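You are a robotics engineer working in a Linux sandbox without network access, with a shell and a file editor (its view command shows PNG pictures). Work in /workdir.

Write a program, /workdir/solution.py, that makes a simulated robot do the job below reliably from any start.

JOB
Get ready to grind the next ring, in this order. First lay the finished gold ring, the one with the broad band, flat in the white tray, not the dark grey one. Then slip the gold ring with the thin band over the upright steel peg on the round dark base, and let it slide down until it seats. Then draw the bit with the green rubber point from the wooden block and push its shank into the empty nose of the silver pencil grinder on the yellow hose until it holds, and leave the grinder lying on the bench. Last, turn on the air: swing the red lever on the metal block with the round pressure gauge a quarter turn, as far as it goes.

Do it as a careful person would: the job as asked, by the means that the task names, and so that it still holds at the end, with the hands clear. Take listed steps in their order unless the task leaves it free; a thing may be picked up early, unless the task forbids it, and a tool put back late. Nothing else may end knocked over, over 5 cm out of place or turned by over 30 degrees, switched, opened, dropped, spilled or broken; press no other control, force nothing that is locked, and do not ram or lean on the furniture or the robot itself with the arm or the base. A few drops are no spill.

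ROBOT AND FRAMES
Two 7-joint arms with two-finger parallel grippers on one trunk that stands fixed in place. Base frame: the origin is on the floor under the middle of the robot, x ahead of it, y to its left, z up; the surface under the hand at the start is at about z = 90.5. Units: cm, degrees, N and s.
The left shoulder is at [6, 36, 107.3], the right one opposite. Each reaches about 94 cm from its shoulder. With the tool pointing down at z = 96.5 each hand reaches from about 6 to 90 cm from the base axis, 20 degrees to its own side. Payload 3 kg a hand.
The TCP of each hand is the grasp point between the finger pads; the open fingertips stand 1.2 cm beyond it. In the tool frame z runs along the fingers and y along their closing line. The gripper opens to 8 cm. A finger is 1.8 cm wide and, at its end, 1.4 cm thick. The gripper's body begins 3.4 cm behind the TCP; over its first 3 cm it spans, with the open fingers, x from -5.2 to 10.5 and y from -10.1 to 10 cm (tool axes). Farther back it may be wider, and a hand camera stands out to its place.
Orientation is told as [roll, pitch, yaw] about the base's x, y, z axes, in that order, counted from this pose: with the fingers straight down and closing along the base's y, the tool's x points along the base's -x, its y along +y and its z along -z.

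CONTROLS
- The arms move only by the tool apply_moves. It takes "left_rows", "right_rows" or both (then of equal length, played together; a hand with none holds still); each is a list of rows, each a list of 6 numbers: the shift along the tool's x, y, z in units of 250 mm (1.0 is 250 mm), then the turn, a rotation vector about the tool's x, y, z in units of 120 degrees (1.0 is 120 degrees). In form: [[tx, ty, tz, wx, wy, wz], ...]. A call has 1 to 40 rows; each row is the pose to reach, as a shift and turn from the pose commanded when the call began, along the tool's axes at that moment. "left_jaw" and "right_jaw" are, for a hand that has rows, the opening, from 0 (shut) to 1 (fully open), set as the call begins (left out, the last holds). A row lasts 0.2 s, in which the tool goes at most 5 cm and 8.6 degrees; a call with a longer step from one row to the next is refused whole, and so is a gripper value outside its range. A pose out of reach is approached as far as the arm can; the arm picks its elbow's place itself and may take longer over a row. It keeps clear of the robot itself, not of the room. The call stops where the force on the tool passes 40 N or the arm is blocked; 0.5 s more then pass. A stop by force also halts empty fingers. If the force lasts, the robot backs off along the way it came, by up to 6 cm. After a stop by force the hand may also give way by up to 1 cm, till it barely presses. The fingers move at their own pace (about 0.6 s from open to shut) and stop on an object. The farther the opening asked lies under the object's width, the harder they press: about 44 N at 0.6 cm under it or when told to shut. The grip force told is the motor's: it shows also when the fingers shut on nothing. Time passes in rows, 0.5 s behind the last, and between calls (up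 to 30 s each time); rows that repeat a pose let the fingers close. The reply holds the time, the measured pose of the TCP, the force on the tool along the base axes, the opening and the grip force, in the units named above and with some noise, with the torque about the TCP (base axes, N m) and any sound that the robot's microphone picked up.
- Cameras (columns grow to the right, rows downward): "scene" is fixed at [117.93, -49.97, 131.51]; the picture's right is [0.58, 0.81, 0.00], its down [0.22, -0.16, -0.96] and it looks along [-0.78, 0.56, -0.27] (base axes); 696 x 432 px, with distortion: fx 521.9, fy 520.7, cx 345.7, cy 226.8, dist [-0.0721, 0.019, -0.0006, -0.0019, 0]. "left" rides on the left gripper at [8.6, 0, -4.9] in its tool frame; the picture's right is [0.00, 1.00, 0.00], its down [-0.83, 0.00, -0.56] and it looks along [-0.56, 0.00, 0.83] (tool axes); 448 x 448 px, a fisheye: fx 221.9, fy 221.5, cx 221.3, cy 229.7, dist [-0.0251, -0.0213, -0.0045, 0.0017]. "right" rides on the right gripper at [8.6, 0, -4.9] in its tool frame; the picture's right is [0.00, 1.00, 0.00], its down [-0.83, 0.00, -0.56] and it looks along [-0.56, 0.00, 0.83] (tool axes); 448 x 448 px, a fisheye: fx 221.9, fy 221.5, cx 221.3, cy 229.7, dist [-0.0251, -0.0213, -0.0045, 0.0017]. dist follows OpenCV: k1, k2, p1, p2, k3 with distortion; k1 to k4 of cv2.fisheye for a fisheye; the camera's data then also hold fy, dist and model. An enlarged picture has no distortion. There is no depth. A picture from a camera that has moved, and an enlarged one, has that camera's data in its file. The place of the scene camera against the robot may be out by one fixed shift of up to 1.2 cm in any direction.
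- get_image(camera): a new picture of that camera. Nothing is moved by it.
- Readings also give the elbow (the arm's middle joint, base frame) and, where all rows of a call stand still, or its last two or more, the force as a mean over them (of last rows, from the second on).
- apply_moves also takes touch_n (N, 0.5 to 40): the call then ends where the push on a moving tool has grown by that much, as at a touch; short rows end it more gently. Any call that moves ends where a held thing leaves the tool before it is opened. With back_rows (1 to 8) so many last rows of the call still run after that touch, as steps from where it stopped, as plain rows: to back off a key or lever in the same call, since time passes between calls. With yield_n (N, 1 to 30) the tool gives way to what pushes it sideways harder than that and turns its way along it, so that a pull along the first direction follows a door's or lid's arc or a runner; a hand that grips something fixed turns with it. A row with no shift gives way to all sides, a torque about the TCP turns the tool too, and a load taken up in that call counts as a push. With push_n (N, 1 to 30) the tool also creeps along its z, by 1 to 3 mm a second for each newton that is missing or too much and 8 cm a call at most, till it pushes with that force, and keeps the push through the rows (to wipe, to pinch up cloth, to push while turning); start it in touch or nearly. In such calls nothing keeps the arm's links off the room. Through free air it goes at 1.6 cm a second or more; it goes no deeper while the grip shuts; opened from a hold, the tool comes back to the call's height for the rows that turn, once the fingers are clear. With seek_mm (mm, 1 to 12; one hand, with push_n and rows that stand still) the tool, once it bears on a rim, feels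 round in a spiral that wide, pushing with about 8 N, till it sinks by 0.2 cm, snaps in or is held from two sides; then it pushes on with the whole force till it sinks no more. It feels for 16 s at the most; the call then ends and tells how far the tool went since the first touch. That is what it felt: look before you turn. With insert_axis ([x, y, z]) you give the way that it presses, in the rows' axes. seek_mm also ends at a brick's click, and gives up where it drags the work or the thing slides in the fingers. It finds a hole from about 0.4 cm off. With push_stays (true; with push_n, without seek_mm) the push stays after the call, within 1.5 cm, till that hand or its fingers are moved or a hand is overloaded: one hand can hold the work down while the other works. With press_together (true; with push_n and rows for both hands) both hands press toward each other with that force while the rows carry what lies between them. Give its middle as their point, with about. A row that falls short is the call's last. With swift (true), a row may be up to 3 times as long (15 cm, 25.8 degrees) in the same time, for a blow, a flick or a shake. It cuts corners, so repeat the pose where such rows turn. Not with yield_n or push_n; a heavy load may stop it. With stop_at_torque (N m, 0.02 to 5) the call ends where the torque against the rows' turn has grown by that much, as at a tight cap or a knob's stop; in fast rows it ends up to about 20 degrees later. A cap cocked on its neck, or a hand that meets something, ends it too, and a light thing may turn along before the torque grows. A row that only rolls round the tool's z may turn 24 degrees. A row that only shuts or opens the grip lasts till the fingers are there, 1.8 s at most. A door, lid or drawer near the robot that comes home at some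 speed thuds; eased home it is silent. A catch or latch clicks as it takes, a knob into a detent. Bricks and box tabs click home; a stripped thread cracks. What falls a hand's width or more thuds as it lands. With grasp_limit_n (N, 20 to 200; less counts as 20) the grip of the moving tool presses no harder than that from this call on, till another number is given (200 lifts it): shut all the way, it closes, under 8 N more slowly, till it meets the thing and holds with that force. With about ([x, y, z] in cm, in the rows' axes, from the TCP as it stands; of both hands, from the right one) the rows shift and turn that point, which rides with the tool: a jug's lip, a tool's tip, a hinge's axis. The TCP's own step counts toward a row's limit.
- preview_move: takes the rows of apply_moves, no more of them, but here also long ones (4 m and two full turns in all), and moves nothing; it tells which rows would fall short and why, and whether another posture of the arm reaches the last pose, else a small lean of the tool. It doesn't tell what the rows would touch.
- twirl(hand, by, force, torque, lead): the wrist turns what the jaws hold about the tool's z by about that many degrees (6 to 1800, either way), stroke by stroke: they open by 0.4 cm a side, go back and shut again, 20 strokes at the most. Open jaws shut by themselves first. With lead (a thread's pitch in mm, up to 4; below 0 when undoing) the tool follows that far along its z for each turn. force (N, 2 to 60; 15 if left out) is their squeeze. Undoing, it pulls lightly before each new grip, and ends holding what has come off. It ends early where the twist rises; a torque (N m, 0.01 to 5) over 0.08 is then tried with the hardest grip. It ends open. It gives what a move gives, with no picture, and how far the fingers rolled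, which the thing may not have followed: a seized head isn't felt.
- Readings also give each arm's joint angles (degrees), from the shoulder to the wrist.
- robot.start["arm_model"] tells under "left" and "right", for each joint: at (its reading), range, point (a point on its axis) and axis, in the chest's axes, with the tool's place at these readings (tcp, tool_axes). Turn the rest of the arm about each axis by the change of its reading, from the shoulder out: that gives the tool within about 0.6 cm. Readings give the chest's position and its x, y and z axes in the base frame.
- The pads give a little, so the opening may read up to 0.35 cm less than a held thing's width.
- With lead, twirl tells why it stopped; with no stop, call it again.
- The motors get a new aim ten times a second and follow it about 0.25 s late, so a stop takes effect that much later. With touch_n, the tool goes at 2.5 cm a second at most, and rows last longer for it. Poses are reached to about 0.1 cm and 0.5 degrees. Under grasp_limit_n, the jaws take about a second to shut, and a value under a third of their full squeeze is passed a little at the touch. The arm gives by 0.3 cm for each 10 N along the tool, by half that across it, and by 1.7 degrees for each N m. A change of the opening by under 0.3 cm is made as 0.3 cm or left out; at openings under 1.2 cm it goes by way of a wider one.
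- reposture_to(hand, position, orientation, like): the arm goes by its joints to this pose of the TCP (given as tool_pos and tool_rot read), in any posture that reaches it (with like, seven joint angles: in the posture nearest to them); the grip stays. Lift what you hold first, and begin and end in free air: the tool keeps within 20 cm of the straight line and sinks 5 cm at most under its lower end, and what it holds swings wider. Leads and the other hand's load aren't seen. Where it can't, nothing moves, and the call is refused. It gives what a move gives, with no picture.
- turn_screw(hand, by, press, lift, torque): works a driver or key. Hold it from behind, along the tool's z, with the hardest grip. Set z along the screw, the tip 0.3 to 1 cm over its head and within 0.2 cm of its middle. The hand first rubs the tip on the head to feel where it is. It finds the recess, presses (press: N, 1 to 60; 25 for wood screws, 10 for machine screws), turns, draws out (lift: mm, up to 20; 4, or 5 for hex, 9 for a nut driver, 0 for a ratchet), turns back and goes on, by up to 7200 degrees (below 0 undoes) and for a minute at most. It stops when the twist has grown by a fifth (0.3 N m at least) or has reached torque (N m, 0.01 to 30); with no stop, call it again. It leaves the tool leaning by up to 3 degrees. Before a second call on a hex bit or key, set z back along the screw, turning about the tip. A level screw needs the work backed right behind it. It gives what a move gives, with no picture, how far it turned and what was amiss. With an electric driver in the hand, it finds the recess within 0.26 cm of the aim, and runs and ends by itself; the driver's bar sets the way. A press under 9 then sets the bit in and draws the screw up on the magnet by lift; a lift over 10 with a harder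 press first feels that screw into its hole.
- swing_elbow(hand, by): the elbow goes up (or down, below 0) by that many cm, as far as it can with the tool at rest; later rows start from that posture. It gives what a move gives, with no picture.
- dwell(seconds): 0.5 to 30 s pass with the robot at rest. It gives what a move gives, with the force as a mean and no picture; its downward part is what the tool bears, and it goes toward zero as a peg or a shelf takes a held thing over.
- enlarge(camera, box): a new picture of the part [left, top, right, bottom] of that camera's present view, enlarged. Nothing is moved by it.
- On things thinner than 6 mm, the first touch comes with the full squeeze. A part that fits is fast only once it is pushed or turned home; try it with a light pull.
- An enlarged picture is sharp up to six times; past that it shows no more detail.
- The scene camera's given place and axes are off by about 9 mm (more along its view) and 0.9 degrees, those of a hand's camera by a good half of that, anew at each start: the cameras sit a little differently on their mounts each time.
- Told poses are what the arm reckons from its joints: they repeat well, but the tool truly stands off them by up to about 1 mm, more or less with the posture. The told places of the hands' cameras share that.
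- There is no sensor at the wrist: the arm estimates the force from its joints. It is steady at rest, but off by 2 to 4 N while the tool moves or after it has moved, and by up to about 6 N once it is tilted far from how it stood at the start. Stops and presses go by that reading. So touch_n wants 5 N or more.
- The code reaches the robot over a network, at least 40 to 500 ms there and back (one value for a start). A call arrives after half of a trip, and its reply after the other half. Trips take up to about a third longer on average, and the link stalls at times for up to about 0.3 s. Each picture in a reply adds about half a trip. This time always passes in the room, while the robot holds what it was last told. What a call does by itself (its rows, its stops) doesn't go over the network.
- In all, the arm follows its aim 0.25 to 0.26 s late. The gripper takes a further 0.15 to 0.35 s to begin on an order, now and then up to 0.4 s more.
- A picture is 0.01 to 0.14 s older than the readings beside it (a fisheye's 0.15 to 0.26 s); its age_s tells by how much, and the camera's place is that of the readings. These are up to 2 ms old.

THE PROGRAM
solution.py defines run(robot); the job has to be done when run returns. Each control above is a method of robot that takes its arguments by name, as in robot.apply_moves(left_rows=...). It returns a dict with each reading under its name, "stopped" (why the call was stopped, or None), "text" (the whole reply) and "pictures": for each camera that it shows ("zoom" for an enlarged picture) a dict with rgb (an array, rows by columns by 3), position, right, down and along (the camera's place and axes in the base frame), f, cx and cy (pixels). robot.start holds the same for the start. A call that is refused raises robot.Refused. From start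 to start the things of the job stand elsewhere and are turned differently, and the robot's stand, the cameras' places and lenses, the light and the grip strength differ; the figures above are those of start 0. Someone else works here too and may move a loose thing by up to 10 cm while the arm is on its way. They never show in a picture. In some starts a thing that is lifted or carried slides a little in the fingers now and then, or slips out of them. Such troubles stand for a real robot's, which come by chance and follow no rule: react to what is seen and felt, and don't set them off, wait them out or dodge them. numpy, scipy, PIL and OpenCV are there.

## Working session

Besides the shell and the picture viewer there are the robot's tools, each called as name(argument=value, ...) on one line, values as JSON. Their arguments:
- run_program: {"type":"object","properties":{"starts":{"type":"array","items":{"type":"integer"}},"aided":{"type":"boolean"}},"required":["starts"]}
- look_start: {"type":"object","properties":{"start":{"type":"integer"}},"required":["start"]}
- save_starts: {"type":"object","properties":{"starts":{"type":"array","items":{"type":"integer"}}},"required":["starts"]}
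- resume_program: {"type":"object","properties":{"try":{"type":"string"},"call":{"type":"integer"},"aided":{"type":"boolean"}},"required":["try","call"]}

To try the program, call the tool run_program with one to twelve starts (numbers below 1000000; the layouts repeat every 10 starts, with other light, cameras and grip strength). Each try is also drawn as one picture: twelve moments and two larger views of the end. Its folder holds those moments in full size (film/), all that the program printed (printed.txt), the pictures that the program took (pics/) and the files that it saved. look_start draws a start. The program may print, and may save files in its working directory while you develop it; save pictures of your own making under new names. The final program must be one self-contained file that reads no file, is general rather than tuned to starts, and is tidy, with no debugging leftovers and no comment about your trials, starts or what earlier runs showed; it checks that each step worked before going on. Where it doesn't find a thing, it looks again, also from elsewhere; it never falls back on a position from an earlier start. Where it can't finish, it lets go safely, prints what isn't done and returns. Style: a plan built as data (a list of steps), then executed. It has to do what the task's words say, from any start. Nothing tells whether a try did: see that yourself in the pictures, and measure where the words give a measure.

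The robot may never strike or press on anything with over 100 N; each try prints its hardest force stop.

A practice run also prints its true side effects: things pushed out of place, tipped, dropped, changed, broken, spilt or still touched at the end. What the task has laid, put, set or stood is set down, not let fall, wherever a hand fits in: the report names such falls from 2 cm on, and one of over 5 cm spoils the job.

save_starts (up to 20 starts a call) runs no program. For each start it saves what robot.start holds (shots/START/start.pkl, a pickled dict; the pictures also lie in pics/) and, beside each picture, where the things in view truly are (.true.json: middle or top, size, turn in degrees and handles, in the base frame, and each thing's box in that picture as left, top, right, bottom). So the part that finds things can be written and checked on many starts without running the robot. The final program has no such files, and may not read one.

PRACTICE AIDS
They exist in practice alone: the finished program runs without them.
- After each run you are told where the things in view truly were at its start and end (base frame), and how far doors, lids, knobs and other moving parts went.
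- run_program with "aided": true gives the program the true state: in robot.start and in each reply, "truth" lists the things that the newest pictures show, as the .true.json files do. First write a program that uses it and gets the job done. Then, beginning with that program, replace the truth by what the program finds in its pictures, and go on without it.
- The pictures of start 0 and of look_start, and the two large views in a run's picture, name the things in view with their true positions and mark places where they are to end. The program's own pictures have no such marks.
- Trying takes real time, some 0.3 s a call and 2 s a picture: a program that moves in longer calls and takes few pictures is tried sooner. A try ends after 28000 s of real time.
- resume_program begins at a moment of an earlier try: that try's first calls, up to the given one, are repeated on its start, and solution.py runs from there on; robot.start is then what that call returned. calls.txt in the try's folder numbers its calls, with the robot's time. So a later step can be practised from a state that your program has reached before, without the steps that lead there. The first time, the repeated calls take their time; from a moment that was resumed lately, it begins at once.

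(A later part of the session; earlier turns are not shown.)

```bash
cd /workdir; mkdir -p v; python3 -c "
import cv2, numpy as np
for a in range(0,10,2):
    rows=[]
    for s in (a,a+1):
        ims=[cv2.imread(f'shots/{s}/pics/000_{c}.png') for c in ('scene','right','left')]
        ims[0]=cv2.copyMakeBorder(ims[0],0,16,0,0,0)
        rows.append(np.hstack(ims))
    cv2.imwrite(f'v/st{a}.png',np.vstack(rows))
"
python3 - <<'E'
import json
for s in range(20):
    d=json.load(open(f'/workdir/shots/{s}/pics/000_scene.true.json'))
    print(s)
    seen=set()
    for c in ('scene','right','left'):
      d=json.load(open(f'/workdir/shots/{s}/pics/000_{c}.true.json'))
      for t in d['things']:
        t.pop('box',None)
        k=json.dumps(t)
        if k in seen: continue
        seen.add(k)
        if s<10 and not any(x in t['name'] for x in ('mop','rouge','stick')): print('  ',t)
E
```

```text
0
   {'name': 'broad cast ring', 'centre': [56.2, 8.3, 90.8], 'size': [2.1, 1.9, 0.6], 'yaw': -55.0, 'tilt': 0, 'foot_top_z': [90.5, 91.1]}
   {'name': 'white ring tray', 'top': [50.7, 46.3, 90.8], 'size': [11.6, 7.6], 'yaw': 179.0}
   {'name': 'rough ring', 'centre': [60.1, 21.9, 90.7], 'size': [2.1, 1.9, 0.4], 'yaw': -97.0, 'tilt': 0, 'foot_top_z': [90.5, 90.9]}
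   {'name': 'steel ring peg', 'top': [48.2, -7.0, 94.4], 'size': [2.2, 2.2], 'yaw': 179.0}
   {'name': 'pencil air grinder', 'centre': [62.5, -5.2, 91.5], 'size': [1.6, 1.6, 15.0], 'yaw': 79.0, 'tilt': 88, 'foot_top_z': [90.3, 92.6]}
   {'name': 'red air cock', 'centre': [69.0, -28.8, 96.7], 'handles': [[69.0, -30.2, 96.8]], 'moves': 'turns', 'axis': [0.0, 0.0, 1.0], 'pivot': [69.0, -27.0, 95.5], 'now': 0.0, 'shut_open': [0.0, 90.0]}
   {'name': 'steel ring peg', 'centre': [48.2, -7.0, 94.7], 'size': [7.2, 7.2, 8.5], 'yaw': 179.0, 'tilt': 0, 'foot_top_z': [90.5, 99.0]}
   {'name': 'knurled throttle collar', 'centre': [60.2, -5.1, 91.4], 'handles': [[60.2, -5.1, 91.4]], 'moves': 'turns', 'axis': [1.0, -0.04, 0.03], 'pivot': [55.0, -4.9, 91.2], 'now': 0.0, 'shut_open': [0.0, 90.0]}
   {'name': 'yellow grinder hose', 'centre': [71.6, -17.0, 91.9], 'corners': [[53.3, -10.9, 90.8], [77.5, -25.4, 92.1], [81.7, -9.9, 91.1], [53.7, -5.1, 91.1]], 'top_z': 96.2}
1
   {'name': 'broad cast ring', 'centre': [33.7, 30.2, 90.8], 'size': [2.1, 1.9, 0.6], 'yaw': 93.0, 'tilt': 0, 'foot_top_z': [90.5, 91.1]}
   {'name': 'white ring tray', 'top': [41.9, 50.5, 90.8], 'size': [11.6, 7.6], 'yaw': -162.0}
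   {'name': 'rough ring', 'centre': [42.9, 15.4, 90.7], 'size': [2.1, 1.9, 0.4], 'yaw': -112.0, 'tilt': 0, 'foot_top_z': [90.5, 90.9]}
   {'name': 'steel ring peg', 'top': [38.4, 5.8, 94.4], 'size': [2.2, 2.2], 'yaw': -19.0}
   {'name': 'pencil air grinder', 'centre': [57.5, -0.2, 91.5], 'size': [1.6, 1.6, 15.0], 'yaw': 80.0, 'tilt': 88, 'foot_top_z': [90.3, 92.6]}
   {'name': 'red air cock', 'centre': [64.0, -23.7, 96.7], 'handles': [[64.0, -25.2, 96.8]], 'moves': 'turns', 'axis': [0.0, 0.0, 1.0], 'pivot': [64.0, -22.0, 95.5], 'now': 0.0, 'shut_open': [0.0, 90.0]}
   {'name': 'white felt bob', 'centre': [76.0, 20.0, 93.5], 'size': [1.0, 1.0, 4.0], 'yaw': 90.0, 'tilt': 0, 'foot_top_z': [91.5, 95.5]}
   {'name': 'yellow polishing cloth', 'centre': [70.2, 50.3, 90.6], 'corners': [[61.9, 58.4, 90.8], [62.2, 41.7, 90.6], [79.0, 41.8, 90.6], [78.6, 58.6, 90.7]], 'top_z': 90.8, 'own_corners': [[79.0, 41.8, 90.6], [78.6, 58.6, 90.7], [61.9, 58.4, 90.8], [62.2, 41.7, 90.6]], 'lies_open': 1.0}
   {'name': 'knurled throttle collar', 'centre': [55.2, -0.1, 91.4], 'handles': [[55.2, -0.1, 91.4]], 'moves': 'turns', 'axis': [1.0, -0.04, 0.03], 'pivot': [50.0, 0.1, 91.3], 'now': 0.0, 'shut_open': [0.0, 90.0]}
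   {'name': 'steel ring peg', 'centre': [38.4, 5.8, 94.7], 'size': [7.2, 7.2, 8.5], 'yaw': -19.0, 'tilt': 0, 'foot_top_z': [90.5, 99.0]}
   {'name': 'white ring tray', 'centre': [41.9, 50.5, 91.3], 'size': [14.0, 10.0, 1.6], 'yaw': -162.0, 'tilt': 0, 'foot_top_z': [90.5, 92.1]}
   {'name': 'press lever', 'centre': [86.6, 69.0, 115.8], 'handles': [[88.0, 69.0, 124.5]], 'moves': 'turns', 'axis': [0.0, -1.0, 0.0], 'pivot': [85.0, 69.0, 104.5], 'now': -0.0, 'shut_open': [0.0, 110.0]}
   {'name': 'green rubber point', 'centre': [76.1, 14.1, 93.6], 'size': [0.6, 0.6, 4.1], 'yaw': 90.0, 'tilt': 4, 'foot_top_z': [91.5, 95.6]}
   {'name': 'yellow grinder hose', 'centre': [66.3, -11.8, 91.8], 'corners': [[47.3, -5.6, 90.8], [71.8, -20.7, 91.5], [76.7, -4.7, 91.1], [48.0, -0.4, 91.0]], 'top_z': 95.9}
2
   {'name': 'broad cast ring', 'centre': [57.4, 31.3, 90.8], 'size': [2.1, 1.9, 0.6], 'yaw': 157.0, 'tilt': 0, 'foot_top_z': [90.5, 91.1]}
   {'name': 'white ring tray', 'top': [53.0, 48.7, 90.8], 'size': [11.6, 7.6], 'yaw': -6.0}
   {'name': 'rough ring', 'centre': [52.5, 29.1, 90.7], 'size': [2.1, 1.9, 0.4], 'yaw': 154.0, 'tilt': 0, 'foot_top_z': [90.5, 90.9]}
   {'name': 'steel ring peg', 'top': [46.7, 4.6, 94.4], 'size': [2.2, 2.2], 'yaw': 23.0}
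   {'name': 'pencil air grinder', 'centre': [67.5, -5.2, 91.5], 'size': [1.6, 1.6, 15.0], 'yaw': 80.0, 'tilt': 88, 'foot_top_z': [90.3, 92.6]}
   {'name': 'red air cock', 'centre': [74.0, -28.8, 96.7], 'handles': [[74.0, -30.2, 96.8]], 'moves': 'turns', 'axis': [0.0, 0.0, 1.0], 'pivot': [74.0, -27.0, 95.5], 'now': 0.0, 'shut_open': [0.0, 90.0]}
   {'name': 'yellow grinder hose', 'centre': [76.2, -16.8, 91.8], 'corners': [[57.3, -10.6, 90.8], [81.8, -25.7, 91.5], [86.7, -9.8, 91.1], [58.0, -5.4, 91.0]], 'top_z': 95.9}
   {'name': 'knurled throttle collar', 'centre': [65.2, -5.1, 91.4], 'handles': [[65.2, -5.1, 91.4]], 'moves': 'turns', 'axis': [1.0, -0.04, 0.03], 'pivot': [60.0, -4.9, 91.3], 'now': 0.0, 'shut_open': [0.0, 90.0]}
   {'name': 'steel ring peg', 'centre': [46.7, 4.6, 94.7], 'size': [7.2, 7.2, 8.5], 'yaw': 23.0, 'tilt': 0, 'foot_top_z': [90.5, 99.0]}
3
   {'name': 'broad cast ring', 'centre': [43.7, 10.6, 90.8], 'size': [2.1, 1.9, 0.6], 'yaw': -29.0, 'tilt': 0, 'foot_top_z': [90.5, 91.1]}
   {'name': 'white ring tray', 'top': [43.1, 42.1, 90.8], 'size': [11.6, 7.6], 'yaw': 48.0}
   {'name': 'rough ring', 'centre': [52.9, 9.2, 90.7], 'size': [2.1, 1.9, 0.4], 'yaw': -98.0, 'tilt': 0, 'foot_top_z': [90.5, 90.9]}
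   {'name': 'steel ring peg', 'top': [55.0, 22.5, 94.4], 'size': [2.2, 2.2], 'yaw': -154.0}
   {'name': 'pencil air grinder', 'centre': [62.5, -0.2, 91.5], 'size': [1.6, 1.6, 15.0], 'yaw': 80.0, 'tilt': 88, 'foot_top_z': [90.3, 92.6]}
   {'name': 'red air cock', 'centre': [69.0, -23.8, 96.7], 'handles': [[69.0, -25.2, 96.8]], 'moves': 'turns', 'axis': [0.0, 0.0, 1.0], 'pivot': [69.0, -22.0, 95.5], 'now': 0.0, 'shut_open': [0.0, 90.0]}
   {'name': 'steel ring peg', 'centre': [55.0, 22.5, 94.7], 'size': [7.2, 7.2, 8.5], 'yaw': -154.0, 'tilt': 0, 'foot_top_z': [90.5, 99.0]}
   {'name': 'white ring tray', 'centre': [43.1, 42.1, 91.3], 'size': [14.0, 10.0, 1.6], 'yaw': 48.0, 'tilt': 0, 'foot_top_z': [90.5, 92.1]}
   {'name': 'yellow grinder hose', 'centre': [71.2, -11.8, 91.8], 'corners': [[52.3, -5.6, 90.8], [76.8, -20.7, 91.5], [81.7, -4.8, 91.1], [53.0, -0.4, 91.0]], 'top_z': 95.9}
   {'name': 'blow gun trigger', 'centre': [67.2, 8.7, 91.4], 'handles': [[66.8, 7.4, 91.4]], 'moves': 'turns', 'axis': [0.0, 0.0, 1.0], 'pivot': [67.8, 11.3, 91.4], 'now': -0.0, 'shut_open': [0.0, 14.0]}
   {'name': 'knurled throttle collar', 'centre': [60.2, -0.1, 91.4], 'handles': [[60.2, -0.1, 91.4]], 'moves': 'turns', 'axis': [1.0, -0.04, 0.03], 'pivot': [55.0, 0.1, 91.3], 'now': 0.0, 'shut_open': [0.0, 90.0]}
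   {'name': 'blue blow gun', 'centre': [69.6, 11.5, 91.4], 'size': [17.4, 4.1, 1.8], 'yaw': 90.0, 'tilt': 0, 'foot_top_z': [90.5, 92.3]}
4
   {'name': 'broad cast ring', 'centre': [48.1, 15.8, 90.8], 'size': [2.1, 1.9, 0.6], 'yaw': -10.0, 'tilt': 0, 'foot_top_z': [90.5, 91.1]}
   {'name': 'white ring tray', 'top': [51.1, 47.1, 90.8], 'size': [11.6, 7.6], 'yaw': -98.0}
   {'name': 'rough ring', 'centre': [41.5, 20.6, 90.7], 'size': [2.1, 1.9, 0.4], 'yaw': -155.0, 'tilt': 0, 'foot_top_z': [90.5, 90.9]}
   {'name': 'steel ring peg', 'top': [48.7, -8.0, 94.4], 'size': [2.2, 2.2], 'yaw': 92.0}
   {'name': 'pencil air grinder', 'centre': [62.5, -10.2, 91.5], 'size': [1.6, 1.6, 15.0], 'yaw': 80.0, 'tilt': 88, 'foot_top_z': [90.3, 92.6]}
   {'name': 'red air cock', 'centre': [69.0, -33.7, 96.7], 'handles': [[69.0, -35.2, 96.8]], 'moves': 'turns', 'axis': [0.0, 0.0, 1.0], 'pivot': [69.0, -32.0, 95.5], 'now': 0.0, 'shut_open': [0.0, 90.0]}
   {'name': 'white ring tray', 'centre': [51.1, 47.1, 91.3], 'size': [14.0, 10.0, 1.6], 'yaw': -98.0, 'tilt': 0, 'foot_top_z': [90.5, 92.1]}
   {'name': 'yellow polishing cloth', 'centre': [75.2, 40.3, 90.6], 'corners': [[66.9, 48.4, 90.8], [67.2, 31.7, 90.6], [84.0, 31.8, 90.6], [83.6, 48.6, 90.7]], 'top_z': 90.8, 'own_corners': [[84.0, 31.8, 90.6], [83.6, 48.6, 90.7], [66.9, 48.4, 90.8], [67.2, 31.7, 90.6]], 'lies_open': 1.0}
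   {'name': 'yellow grinder hose', 'centre': [71.3, -21.8, 91.8], 'corners': [[52.3, -15.6, 90.8], [76.8, -30.7, 91.5], [81.7, -14.7, 91.1], [53.0, -10.4, 91.0]], 'top_z': 95.9}
   {'name': 'knurled throttle collar', 'centre': [60.2, -10.1, 91.4], 'handles': [[60.2, -10.1, 91.4]], 'moves': 'turns', 'axis': [1.0, -0.04, 0.03], 'pivot': [55.1, -9.9, 91.3], 'now': 0.0, 'shut_open': [0.0, 90.0]}
   {'name': 'steel ring peg', 'centre': [48.7, -8.0, 94.7], 'size': [7.2, 7.2, 8.5], 'yaw': 92.0, 'tilt': 0, 'foot_top_z': [90.5, 99.0]}
   {'name': 'white felt bob', 'centre': [81.0, 10.0, 93.5], 'size': [1.0, 1.0, 4.0], 'yaw': 90.0, 'tilt': 0, 'foot_top_z': [91.5, 95.5]}
5
   {'name': 'broad cast ring', 'centre': [57.8, 10.7, 90.8], 'size': [2.1, 1.9, 0.6], 'yaw': 71.0, 'tilt': 0, 'foot_top_z': [90.5, 91.1]}
   {'name': 'white ring tray', 'top': [47.9, 37.8, 90.8], 'size': [11.6, 7.6], 'yaw': 155.0}
   {'name': 'rough ring', 'centre': [48.5, 21.5, 90.7], 'size': [2.1, 1.9, 0.4], 'yaw': 154.0, 'tilt': 0, 'foot_top_z': [90.5, 90.9]}
   {'name': 'steel ring peg', 'top': [45.6, 8.4, 94.4], 'size': [2.2, 2.2], 'yaw': 77.0}
   {'name': 'pencil air grinder', 'centre': [62.5, -5.2, 91.5], 'size': [1.6, 1.6, 15.0], 'yaw': 80.0, 'tilt': 88, 'foot_top_z': [90.3, 92.6]}
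   {'name': 'red air cock', 'centre': [69.0, -28.7, 96.7], 'handles': [[69.0, -30.2, 96.8]], 'moves': 'turns', 'axis': [0.0, 0.0, 1.0], 'pivot': [69.0, -27.0, 95.5], 'now': 0.0, 'shut_open': [0.0, 90.0]}
   {'name': 'white ring tray', 'centre': [47.9, 37.8, 91.3], 'size': [14.0, 10.0, 1.6], 'yaw': 155.0, 'tilt': 0, 'foot_top_z': [90.5, 92.1]}
   {'name': 'yellow grinder hose', 'centre': [71.3, -16.8, 91.8], 'corners': [[52.3, -10.6, 90.8], [76.8, -25.7, 91.5], [81.7, -9.7, 91.1], [53.0, -5.4, 91.0]], 'top_z': 95.9}
   {'name': 'knurled throttle collar', 'centre': [60.2, -5.1, 91.4], 'handles': [[60.2, -5.1, 91.4]], 'moves': 'turns', 'axis': [1.0, -0.04, 0.03], 'pivot': [55.1, -4.9, 91.3], 'now': 0.0, 'shut_open': [0.0, 90.0]}
   {'name': 'steel ring peg', 'centre': [45.6, 8.4, 94.7], 'size': [7.2, 7.2, 8.5], 'yaw': 77.0, 'tilt': 0, 'foot_top_z': [90.5, 99.0]}
   {'name': 'blow gun trigger', 'centre': [67.2, 3.7, 91.4], 'handles': [[66.8, 2.4, 91.4]], 'moves': 'turns', 'axis': [0.0, 0.0, 1.0], 'pivot': [67.8, 6.3, 91.4], 'now': -0.0, 'shut_open': [0.0, 14.0]}
   {'name': 'blue blow gun hose', 'centre': [76.8, -4.8, 91.0], 'corners': [[69.4, -2.9, 91.4], [69.0, -17.7, 92.3], [85.4, 0.1, 90.8], [81.0, 4.9, 90.8]], 'top_z': 92.4}
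   {'name': 'blue blow gun', 'centre': [69.6, 6.5, 91.4], 'size': [17.4, 4.1, 1.8], 'yaw': 90.0, 'tilt': 0, 'foot_top_z': [90.5, 92.3]}
6
   {'name': 'broad cast ring', 'centre': [46.5, 23.2, 90.8], 'size': [2.1, 1.9, 0.6], 'yaw': 10.0, 'tilt': 0, 'foot_top_z': [90.5, 91.1]}
   {'name': 'white ring tray', 'top': [46.1, 33.8, 90.8], 'size': [11.6, 7.6], 'yaw': -8.0}
   {'name': 'rough ring', 'centre': [45.7, -5.8, 90.7], 'size': [2.1, 1.9, 0.4], 'yaw': 51.0, 'tilt': 0, 'foot_top_z': [90.5, 90.9]}
   {'name': 'steel ring peg', 'top': [44.6, 5.2, 94.4], 'size': [2.2, 2.2], 'yaw': 47.0}
   {'name': 'pencil air grinder', 'centre': [62.5, -5.2, 91.5], 'size': [1.6, 1.6, 15.0], 'yaw': 80.0, 'tilt': 88, 'foot_top_z': [90.3, 92.6]}
   {'name': 'red air cock', 'centre': [69.0, -28.8, 96.7], 'handles': [[69.0, -30.2, 96.8]], 'moves': 'turns', 'axis': [0.0, 0.0, 1.0], 'pivot': [69.0, -27.0, 95.5], 'now': 0.0, 'shut_open': [0.0, 90.0]}
   {'name': 'steel ring peg', 'centre': [44.6, 5.2, 94.7], 'size': [7.2, 7.2, 8.5], 'yaw': 47.0, 'tilt': 0, 'foot_top_z': [90.5, 99.0]}
   {'name': 'white ring tray', 'centre': [46.1, 33.8, 91.3], 'size': [14.0, 10.0, 1.6], 'yaw': -8.0, 'tilt': 0, 'foot_top_z': [90.5, 92.1]}
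   {'name': 'knurled throttle collar', 'centre': [60.2, -5.1, 91.4], 'handles': [[60.2, -5.1, 91.4]], 'moves': 'turns', 'axis': [1.0, -0.04, 0.03], 'pivot': [55.0, -4.9, 91.3], 'now': 0.0, 'shut_open': [0.0, 90.0]}
   {'name': 'blow gun trigger', 'centre': [67.2, 3.7, 91.4], 'handles': [[66.8, 2.4, 91.4]], 'moves': 'turns', 'axis': [0.0, 0.0, 1.0], 'pivot': [67.8, 6.3, 91.4], 'now': -0.0, 'shut_open': [0.0, 14.0]}
7
   {'name': 'broad cast ring', 'centre': [35.0, 40.0, 90.8], 'size': [2.1, 1.9, 0.6], 'yaw': 12.0, 'tilt': 0, 'foot_top_z': [90.5, 91.1]}
   {'name': 'white ring tray', 'top': [50.0, 41.6, 90.8], 'size': [11.6, 7.6], 'yaw': -80.0}
   {'name': 'rough ring', 'centre': [53.2, 6.7, 90.7], 'size': [2.1, 1.9, 0.4], 'yaw': -176.0, 'tilt': 0, 'foot_top_z': [90.5, 90.9]}
   {'name': 'steel ring peg', 'top': [45.9, 25.5, 94.4], 'size': [2.2, 2.2], 'yaw': 102.0}
   {'name': 'pencil air grinder', 'centre': [57.5, -5.2, 91.5], 'size': [1.6, 1.6, 15.0], 'yaw': 80.0, 'tilt': 88, 'foot_top_z': [90.3, 92.6]}
   {'name': 'red air cock', 'centre': [64.0, -28.8, 96.7], 'handles': [[64.0, -30.2, 96.8]], 'moves': 'turns', 'axis': [0.0, 0.0, 1.0], 'pivot': [64.0, -27.0, 95.5], 'now': 0.0, 'shut_open': [0.0, 90.0]}
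   {'name': 'steel ring peg', 'centre': [45.9, 25.5, 94.7], 'size': [7.2, 7.2, 8.5], 'yaw': 102.0, 'tilt': 0, 'foot_top_z': [90.5, 99.0]}
   {'name': 'white ring tray', 'centre': [50.0, 41.6, 91.3], 'size': [14.0, 10.0, 1.6], 'yaw': -80.0, 'tilt': 0, 'foot_top_z': [90.5, 92.1]}
   {'name': 'knurled throttle collar', 'centre': [55.2, -5.1, 91.4], 'handles': [[55.2, -5.1, 91.4]], 'moves': 'turns', 'axis': [1.0, -0.04, 0.03], 'pivot': [50.0, -4.9, 91.3], 'now': 0.0, 'shut_open': [0.0, 90.0]}
   {'name': 'yellow grinder hose', 'centre': [66.2, -16.8, 91.8], 'corners': [[47.3, -10.6, 90.8], [71.8, -25.7, 91.5], [76.7, -9.8, 91.1], [48.0, -5.4, 91.0]], 'top_z': 95.9}
8
   {'name': 'broad cast ring', 'centre': [46.5, 13.9, 90.8], 'size': [2.1, 1.9, 0.6], 'yaw': 70.0, 'tilt': 0, 'foot_top_z': [90.5, 91.1]}
   {'name': 'white ring tray', 'top': [48.2, 33.0, 90.8], 'size': [11.6, 7.6], 'yaw': -158.0}
   {'name': 'rough ring', 'centre': [49.8, 2.9, 90.7], 'size': [2.1, 1.9, 0.4], 'yaw': 125.0, 'tilt': 0, 'foot_top_z': [90.5, 90.9]}
   {'name': 'steel ring peg', 'top': [36.9, 1.9, 94.4], 'size': [2.2, 2.2], 'yaw': 91.0}
   {'name': 'pencil air grinder', 'centre': [57.5, -10.2, 91.5], 'size': [1.6, 1.6, 15.0], 'yaw': 80.0, 'tilt': 88, 'foot_top_z': [90.3, 92.6]}
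   {'name': 'red air cock', 'centre': [64.0, -33.8, 96.7], 'handles': [[64.0, -35.2, 96.8]], 'moves': 'turns', 'axis': [0.0, 0.0, 1.0], 'pivot': [64.0, -32.0, 95.5], 'now': 0.0, 'shut_open': [0.0, 90.0]}
   {'name': 'yellow grinder hose', 'centre': [66.2, -21.8, 91.8], 'corners': [[47.3, -15.6, 90.8], [71.8, -30.7, 91.5], [76.7, -14.8, 91.1], [48.0, -10.4, 91.0]], 'top_z': 95.9}
   {'name': 'white ring tray', 'centre': [48.2, 33.0, 91.3], 'size': [14.0, 10.0, 1.6], 'yaw': -158.0, 'tilt': 0, 'foot_top_z': [90.5, 92.1]}
   {'name': 'yellow polishing cloth', 'centre': [70.2, 40.2, 90.6], 'corners': [[61.9, 48.3, 90.8], [62.2, 31.7, 90.6], [79.0, 31.8, 90.6], [78.6, 48.5, 90.7]], 'top_z': 90.8, 'own_corners': [[79.0, 31.8, 90.6], [78.6, 48.5, 90.7], [61.9, 48.3, 90.8], [62.2, 31.7, 90.6]], 'lies_open': 1.0}
   {'name': 'knurled throttle collar', 'centre': [55.2, -10.1, 91.4], 'handles': [[55.2, -10.1, 91.4]], 'moves': 'turns', 'axis': [1.0, -0.04, 0.03], 'pivot': [50.0, -9.9, 91.3], 'now': 0.0, 'shut_open': [0.0, 90.0]}
   {'name': 'white felt bob', 'centre': [76.0, 10.0, 93.5], 'size': [1.0, 1.0, 4.0], 'yaw': 90.0, 'tilt': 0, 'foot_top_z': [91.5, 95.5]}
   {'name': 'press lever', 'centre': [86.7, 59.0, 115.8], 'handles': [[88.0, 59.0, 124.5]], 'moves': 'turns', 'axis': [0.0, -1.0, 0.0], 'pivot': [85.0, 59.0, 104.5], 'now': -0.0, 'shut_open': [0.0, 110.0]}
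   {'name': 'press ram', 'centre': [83.0, 56.0, 104.2], 'moves': 'slides', 'axis': [0.0, 0.0, -1.0], 'now': 0.0, 'shut_open': [0.0, 4.2]}
9
   {'name': 'broad cast ring', 'centre': [40.3, 40.5, 90.8], 'size': [2.1, 1.9, 0.6], 'yaw': -16.0, 'tilt': 0, 'foot_top_z': [90.5, 91.1]}
   {'name': 'white ring tray', 'top': [52.6, 49.6, 90.8], 'size': [11.6, 7.6], 'yaw': -89.0}
   {'name': 'rough ring', 'centre': [46.5, 24.3, 90.7], 'size': [2.1, 1.9, 0.4], 'yaw': -56.0, 'tilt': 0, 'foot_top_z': [90.5, 90.9]}
   {'name': 'steel ring peg', 'top': [44.0, 5.9, 94.4], 'size': [2.2, 2.2], 'yaw': 83.0}
   {'name': 'pencil air grinder', 'centre': [57.5, -5.2, 91.5], 'size': [1.6, 1.6, 15.0], 'yaw': 80.0, 'tilt': 88, 'foot_top_z': [90.3, 92.6]}
   {'name': 'red air cock', 'centre': [64.0, -28.8, 96.7], 'handles': [[64.0, -30.2, 96.8]], 'moves': 'turns', 'axis': [0.0, 0.0, 1.0], 'pivot': [64.0, -27.0, 95.5], 'now': 0.0, 'shut_open': [0.0, 90.0]}
   {'name': 'knurled throttle collar', 'centre': [55.2, -5.1, 91.4], 'handles': [[55.2, -5.1, 91.4]], 'moves': 'turns', 'axis': [1.0, -0.04, 0.03], 'pivot': [50.0, -4.9, 91.3], 'now': 0.0, 'shut_open': [0.0, 90.0]}
   {'name': 'yellow grinder hose', 'centre': [66.2, -16.8, 91.8], 'corners': [[47.3, -10.6, 90.8], [71.8, -25.7, 91.5], [76.7, -9.8, 91.1], [48.0, -5.4, 91.0]], 'top_z': 95.9}
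   {'name': 'steel ring peg', 'centre': [44.0, 5.9, 94.7], 'size': [7.2, 7.2, 8.5], 'yaw': 83.0, 'tilt': 0, 'foot_top_z': [90.5, 99.0]}
   {'name': 'blow gun trigger', 'centre': [62.2, 3.7, 91.4], 'handles': [[61.8, 2.4, 91.4]], 'moves': 'turns', 'axis': [0.0, 0.0, 1.0], 'pivot': [62.8, 6.3, 91.4], 'now': -0.0, 'shut_open': [0.0, 14.0]}
   {'name': 'blue blow gun', 'centre': [64.6, 6.5, 91.4], 'size': [17.4, 4.1, 1.8], 'yaw': 90.0, 'tilt': 0, 'foot_top_z': [90.5, 92.3]}
   {'name': 'blue blow gun hose', 'centre': [71.8, -4.8, 91.0], 'corners': [[64.4, -2.9, 91.4], [64.0, -17.7, 92.3], [80.4, 0.1, 90.8], [76.0, 4.9, 90.8]], 'top_z': 92.4}
   {'name': 'green rubber point', 'centre': [76.1, 9.1, 93.6], 'size': [0.6, 0.6, 4.1], 'yaw': 90.0, 'tilt': 4, 'foot_top_z': [91.5, 95.6]}
10
11
12
13
14
15
16
17
18
19
```

View /workdir/v/st0.png

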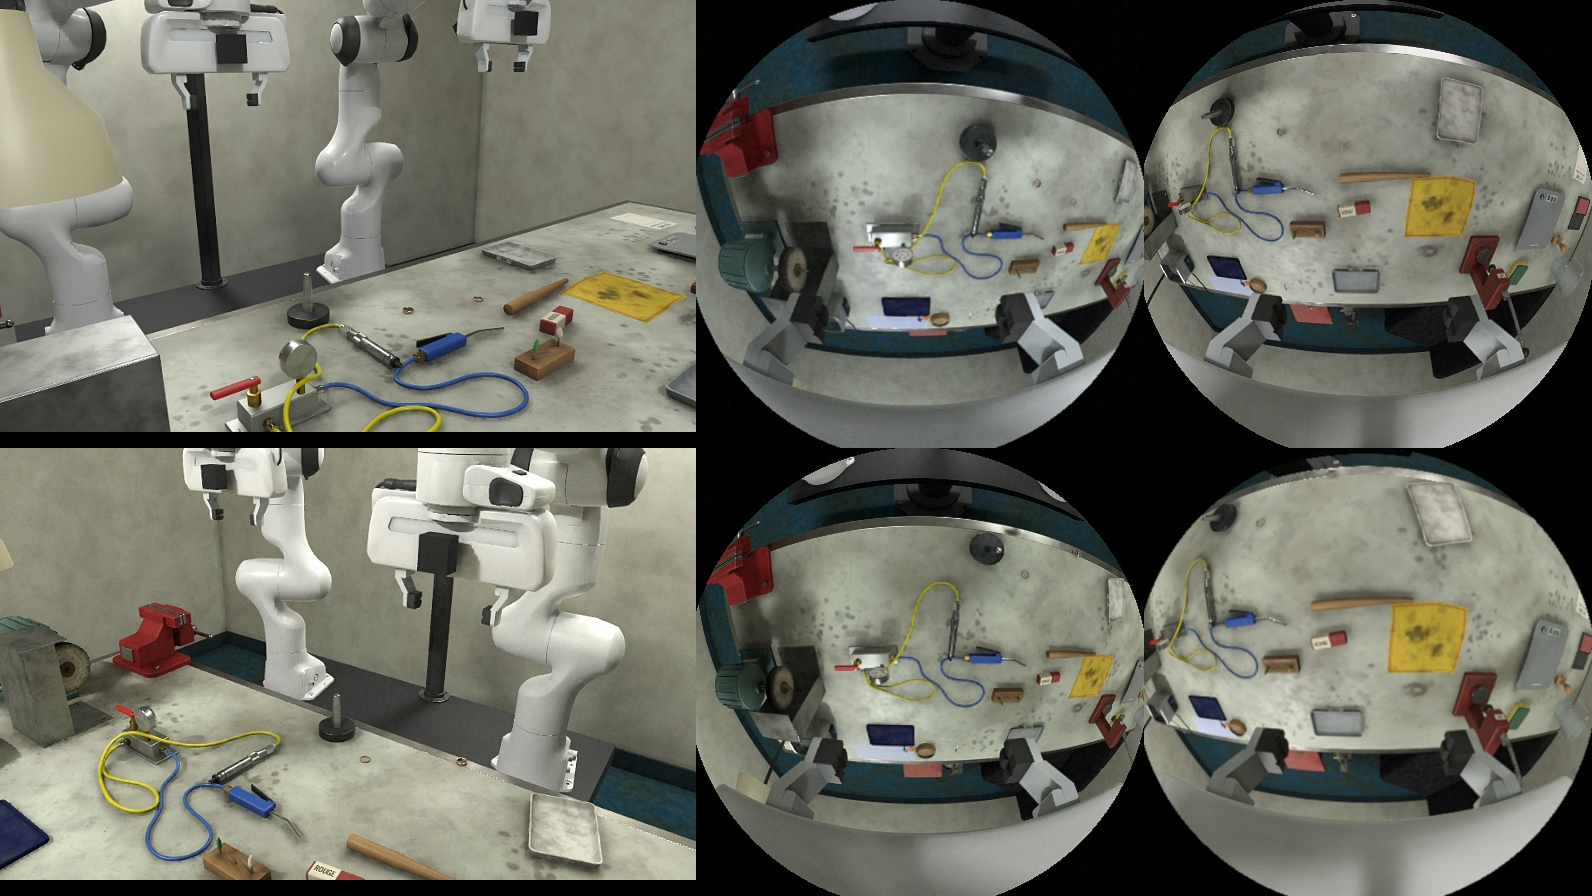

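View /workdir/v/st2.png

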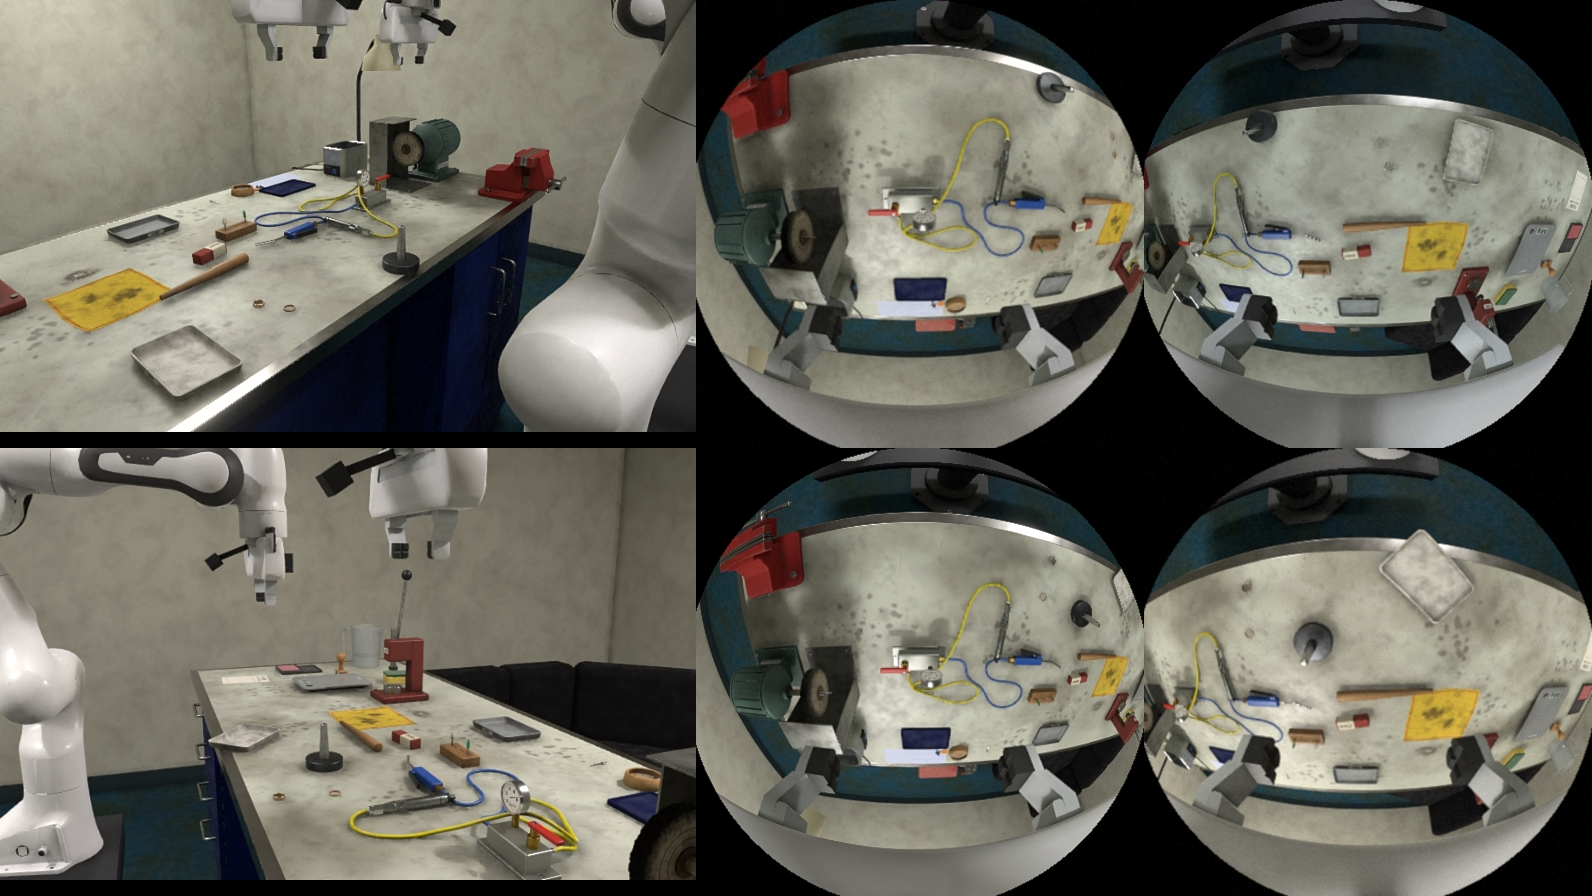

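View /workdir/v/st4.png

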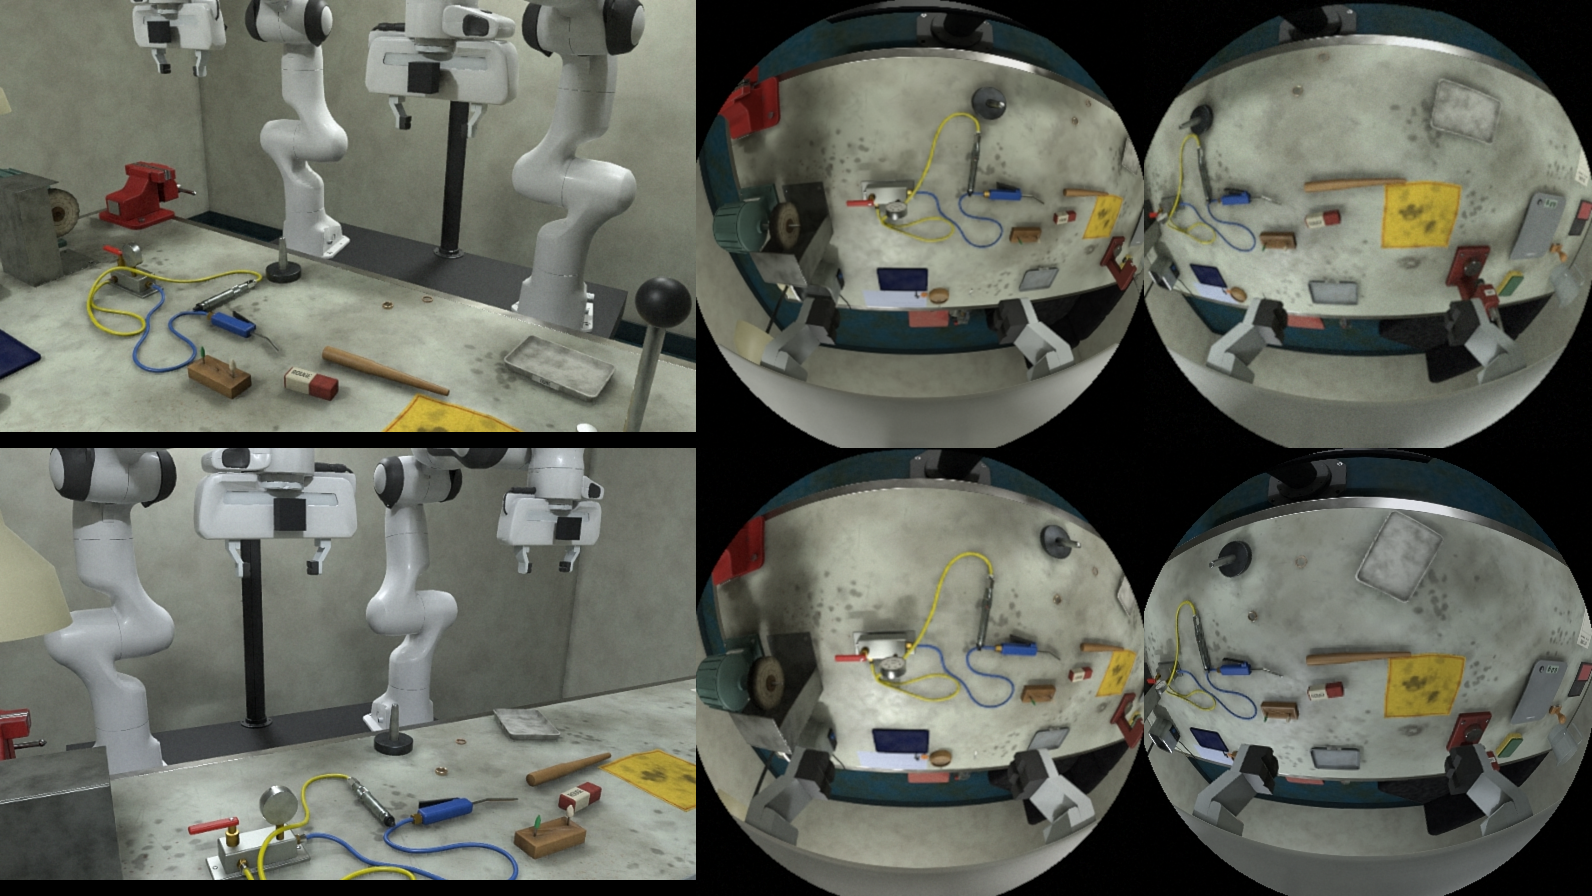

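View /workdir/v/st6.png

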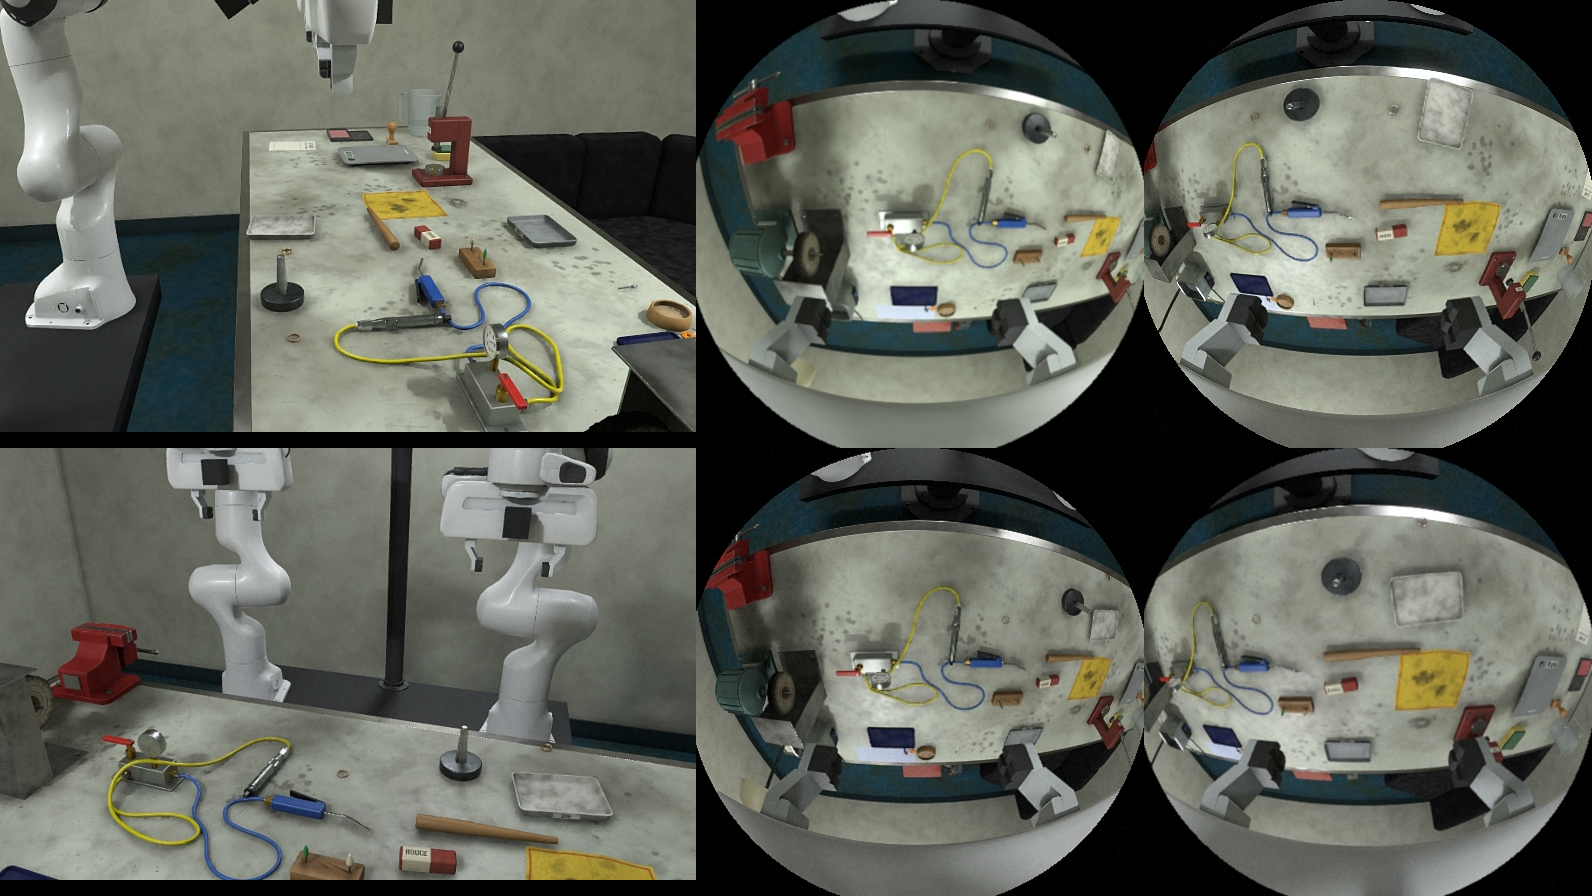

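View /workdir/v/st8.png

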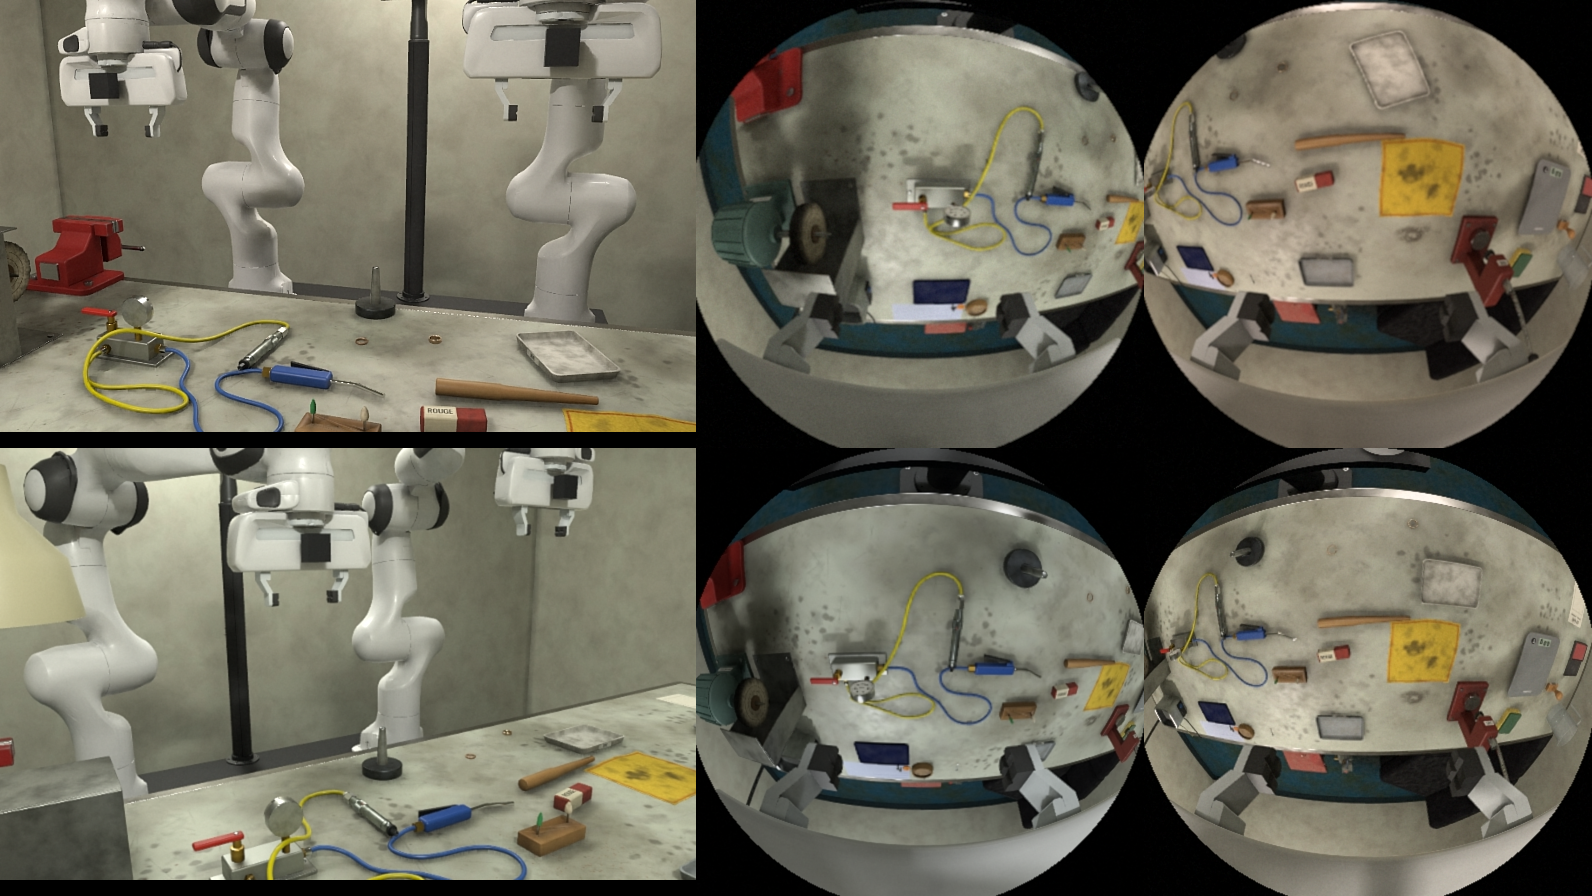

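```bash
cd /workdir; mkdir -p dev; cat > dev/lib0.py <<'E'
import numpy as np, cv2, pickle, time
from scipy.spatial.transform import Rotation as Rot
R0=np.diag([-1.,1.,-1.])
def rpy(r,p,y): return Rot.from_euler('xyz',[r,p,y],degrees=True).as_matrix()@R0
class Bot:
    def __init__(s,robot):
        s.r=robot; s.last=robot.start; s.log=[]; s.truth=robot.start.get('truth')
    def upd(s,rep):
        s.last={**s.last,**rep}
        return rep
    def pose(s,h):
        return np.array(s.last[h+'_tool_pos'],float), rpy(*s.last[h+'_tool_rot'])
    def rows(s,h,p,R,step=4.5,astep=8.):
        p0,Ra=s.pose(h)
        R=Ra if R is None else R
        d=Ra.T@(np.array(p,float)-p0); w=Rot.from_matrix(Ra.T@R).as_rotvec(degrees=True)
        n=int(max(1,np.ceil(np.linalg.norm(d)/step),np.ceil(np.linalg.norm(w)/astep)))
        return [list(np.r_[d*(i/n)/25,w*(i/n)/120]) for i in range(1,n+1)]
    def move(s,h,p,R=None,jaw=None,step=4.5,astep=8.,**kw):
        a={h+'_rows':s.rows(h,p,R,step,astep)}
        if jaw is not None: a[h+'_jaw']=jaw/8
        rep=s.upd(s.r.apply_moves(**a,**kw))
        print('move',h,np.round(p,2),'->',rep[h+'_tool_pos'],rep[h+'_tool_rot'],'F',rep[h+'_wrist_force'],'w',rep[h+'_width'],rep['stopped'],'t',rep['time_s'])
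        return rep
    def pic(s,c,tag=''):
        rep=s.upd(s.r.get_image(camera=c)); s.log.append((tag,rep)); return rep['pictures'][c]
    def zoom(s,c,box,tag=''):
        rep=s.upd(s.r.enlarge(camera=c,box=[int(b) for b in box])); s.log.append((tag,rep)); return rep['pictures']['zoom']
    def zoom_at(s,c,pic,P,half,tag=''):
        u,v=project(pic,np.array([P],float))[0]
        return s.zoom(c,[u-half,v-half,u+half,v+half],tag)
    def save(s,name='log.pkl'):
        pickle.dump(s.log,open(name,'wb'))
def project(pic,P):
    d=np.asarray(P,float)-pic['position']
    x,y,z=d@pic['right'],d@pic['down'],d@pic['along']
    fy=pic.get('fy',pic['f'])
    if pic.get('model')=='fisheye':
        r=np.hypot(x,y); t=np.arctan2(r,z); k=pic['dist']
        td=t*(1+k[0]*t**2+k[1]*t**4+k[2]*t**6+k[3]*t**8); s=td/np.maximum(r,1e-9)
        a,b=x*s,y*s
    else:
        a,b=x/z,y/z
        if pic.get('model')=='radial':
            k1,k2,p1,p2,k3=pic['dist']; r2=a*a+b*b; g=1+k1*r2+k2*r2**2+k3*r2**3
            a,b=a*g+2*p1*a*b+p2*(r2+2*a*a),b*g+p1*(r2+2*b*b)+2*p2*a*b
    return np.stack([pic['f']*a+pic['cx'],fy*b+pic['cy']],-1)
E
cat > dev/e1.py <<'E'
def run(robot):
    b=Bot(robot)
    print(robot.start.keys()); print(robot.start['truth'])
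    rep=b.move('right',[66,-6,101],rpy(0,0,0))
    print(rep['text']); print(rep.keys(), rep['pictures'].keys())
    p=b.pic('right'); print(b.last['text'])
    z=b.zoom_at('right',p,[62.5,-5.2,91.5],110); print(b.last['text']); print({k:(v if k!='rgb' else v.shape) for k,v in z.items()})
    z=b.zoom_at('right',p,[69,-5.4,91.7],40); print({k:(v if k!='rgb' else v.shape) for k,v in z.items()})
    b.move('right',[66,-6,112])
    b.move('right',[64,-29,108])
    p=b.pic('right')
    z=b.zoom_at('right',p,[69,-27,96],70)
    b.move('left',[79,12,102],rpy(0,0,0))
    p=b.pic('left')
    z=b.zoom_at('left',p,[81,11,93],50)
    z=b.zoom_at('left',p,[81,9.1,93.6],30)
    b.move('left',[79,12,110])
    b.move('left',[76,-5.2,103],rpy(0,0,0))
    p=b.pic('left')
    z=b.zoom_at('left',p,[69,-5.4,91.7],40)
    b.move('left',[58,8.3,110])
    b.move('left',[58,8.3,99])
    p=b.pic('left')
    z=b.zoom_at('left',p,[56.2,8.3,90.8],37)
    b.move('left',[61,21.9,99])
    p=b.pic('left')
    z=b.zoom_at('left',p,[60.1,21.9,90.7],37)
    b.move('left',[50,10,110])
    b.move('left',[52,-7,106])
    p=b.pic('left')
    z=b.zoom_at('left',p,[48.2,-7,95],70)
    print(b.last['truth'])
    p=robot.start['pictures']['scene']
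    for P in ([69,-5.4,91.7],[81,11,93],[69,-27,96],[48.2,-7,95],[56.2,8.3,90.8],[60.1,21.9,90.7]):
        z=b.zoom_at('scene',p,P,36)
    print({k:(v if k!='rgb' else v.shape) for k,v in z.items()})
    b.save()
E
cat dev/lib0.py dev/e1.py > solution.py
```

```text
(no output)
```

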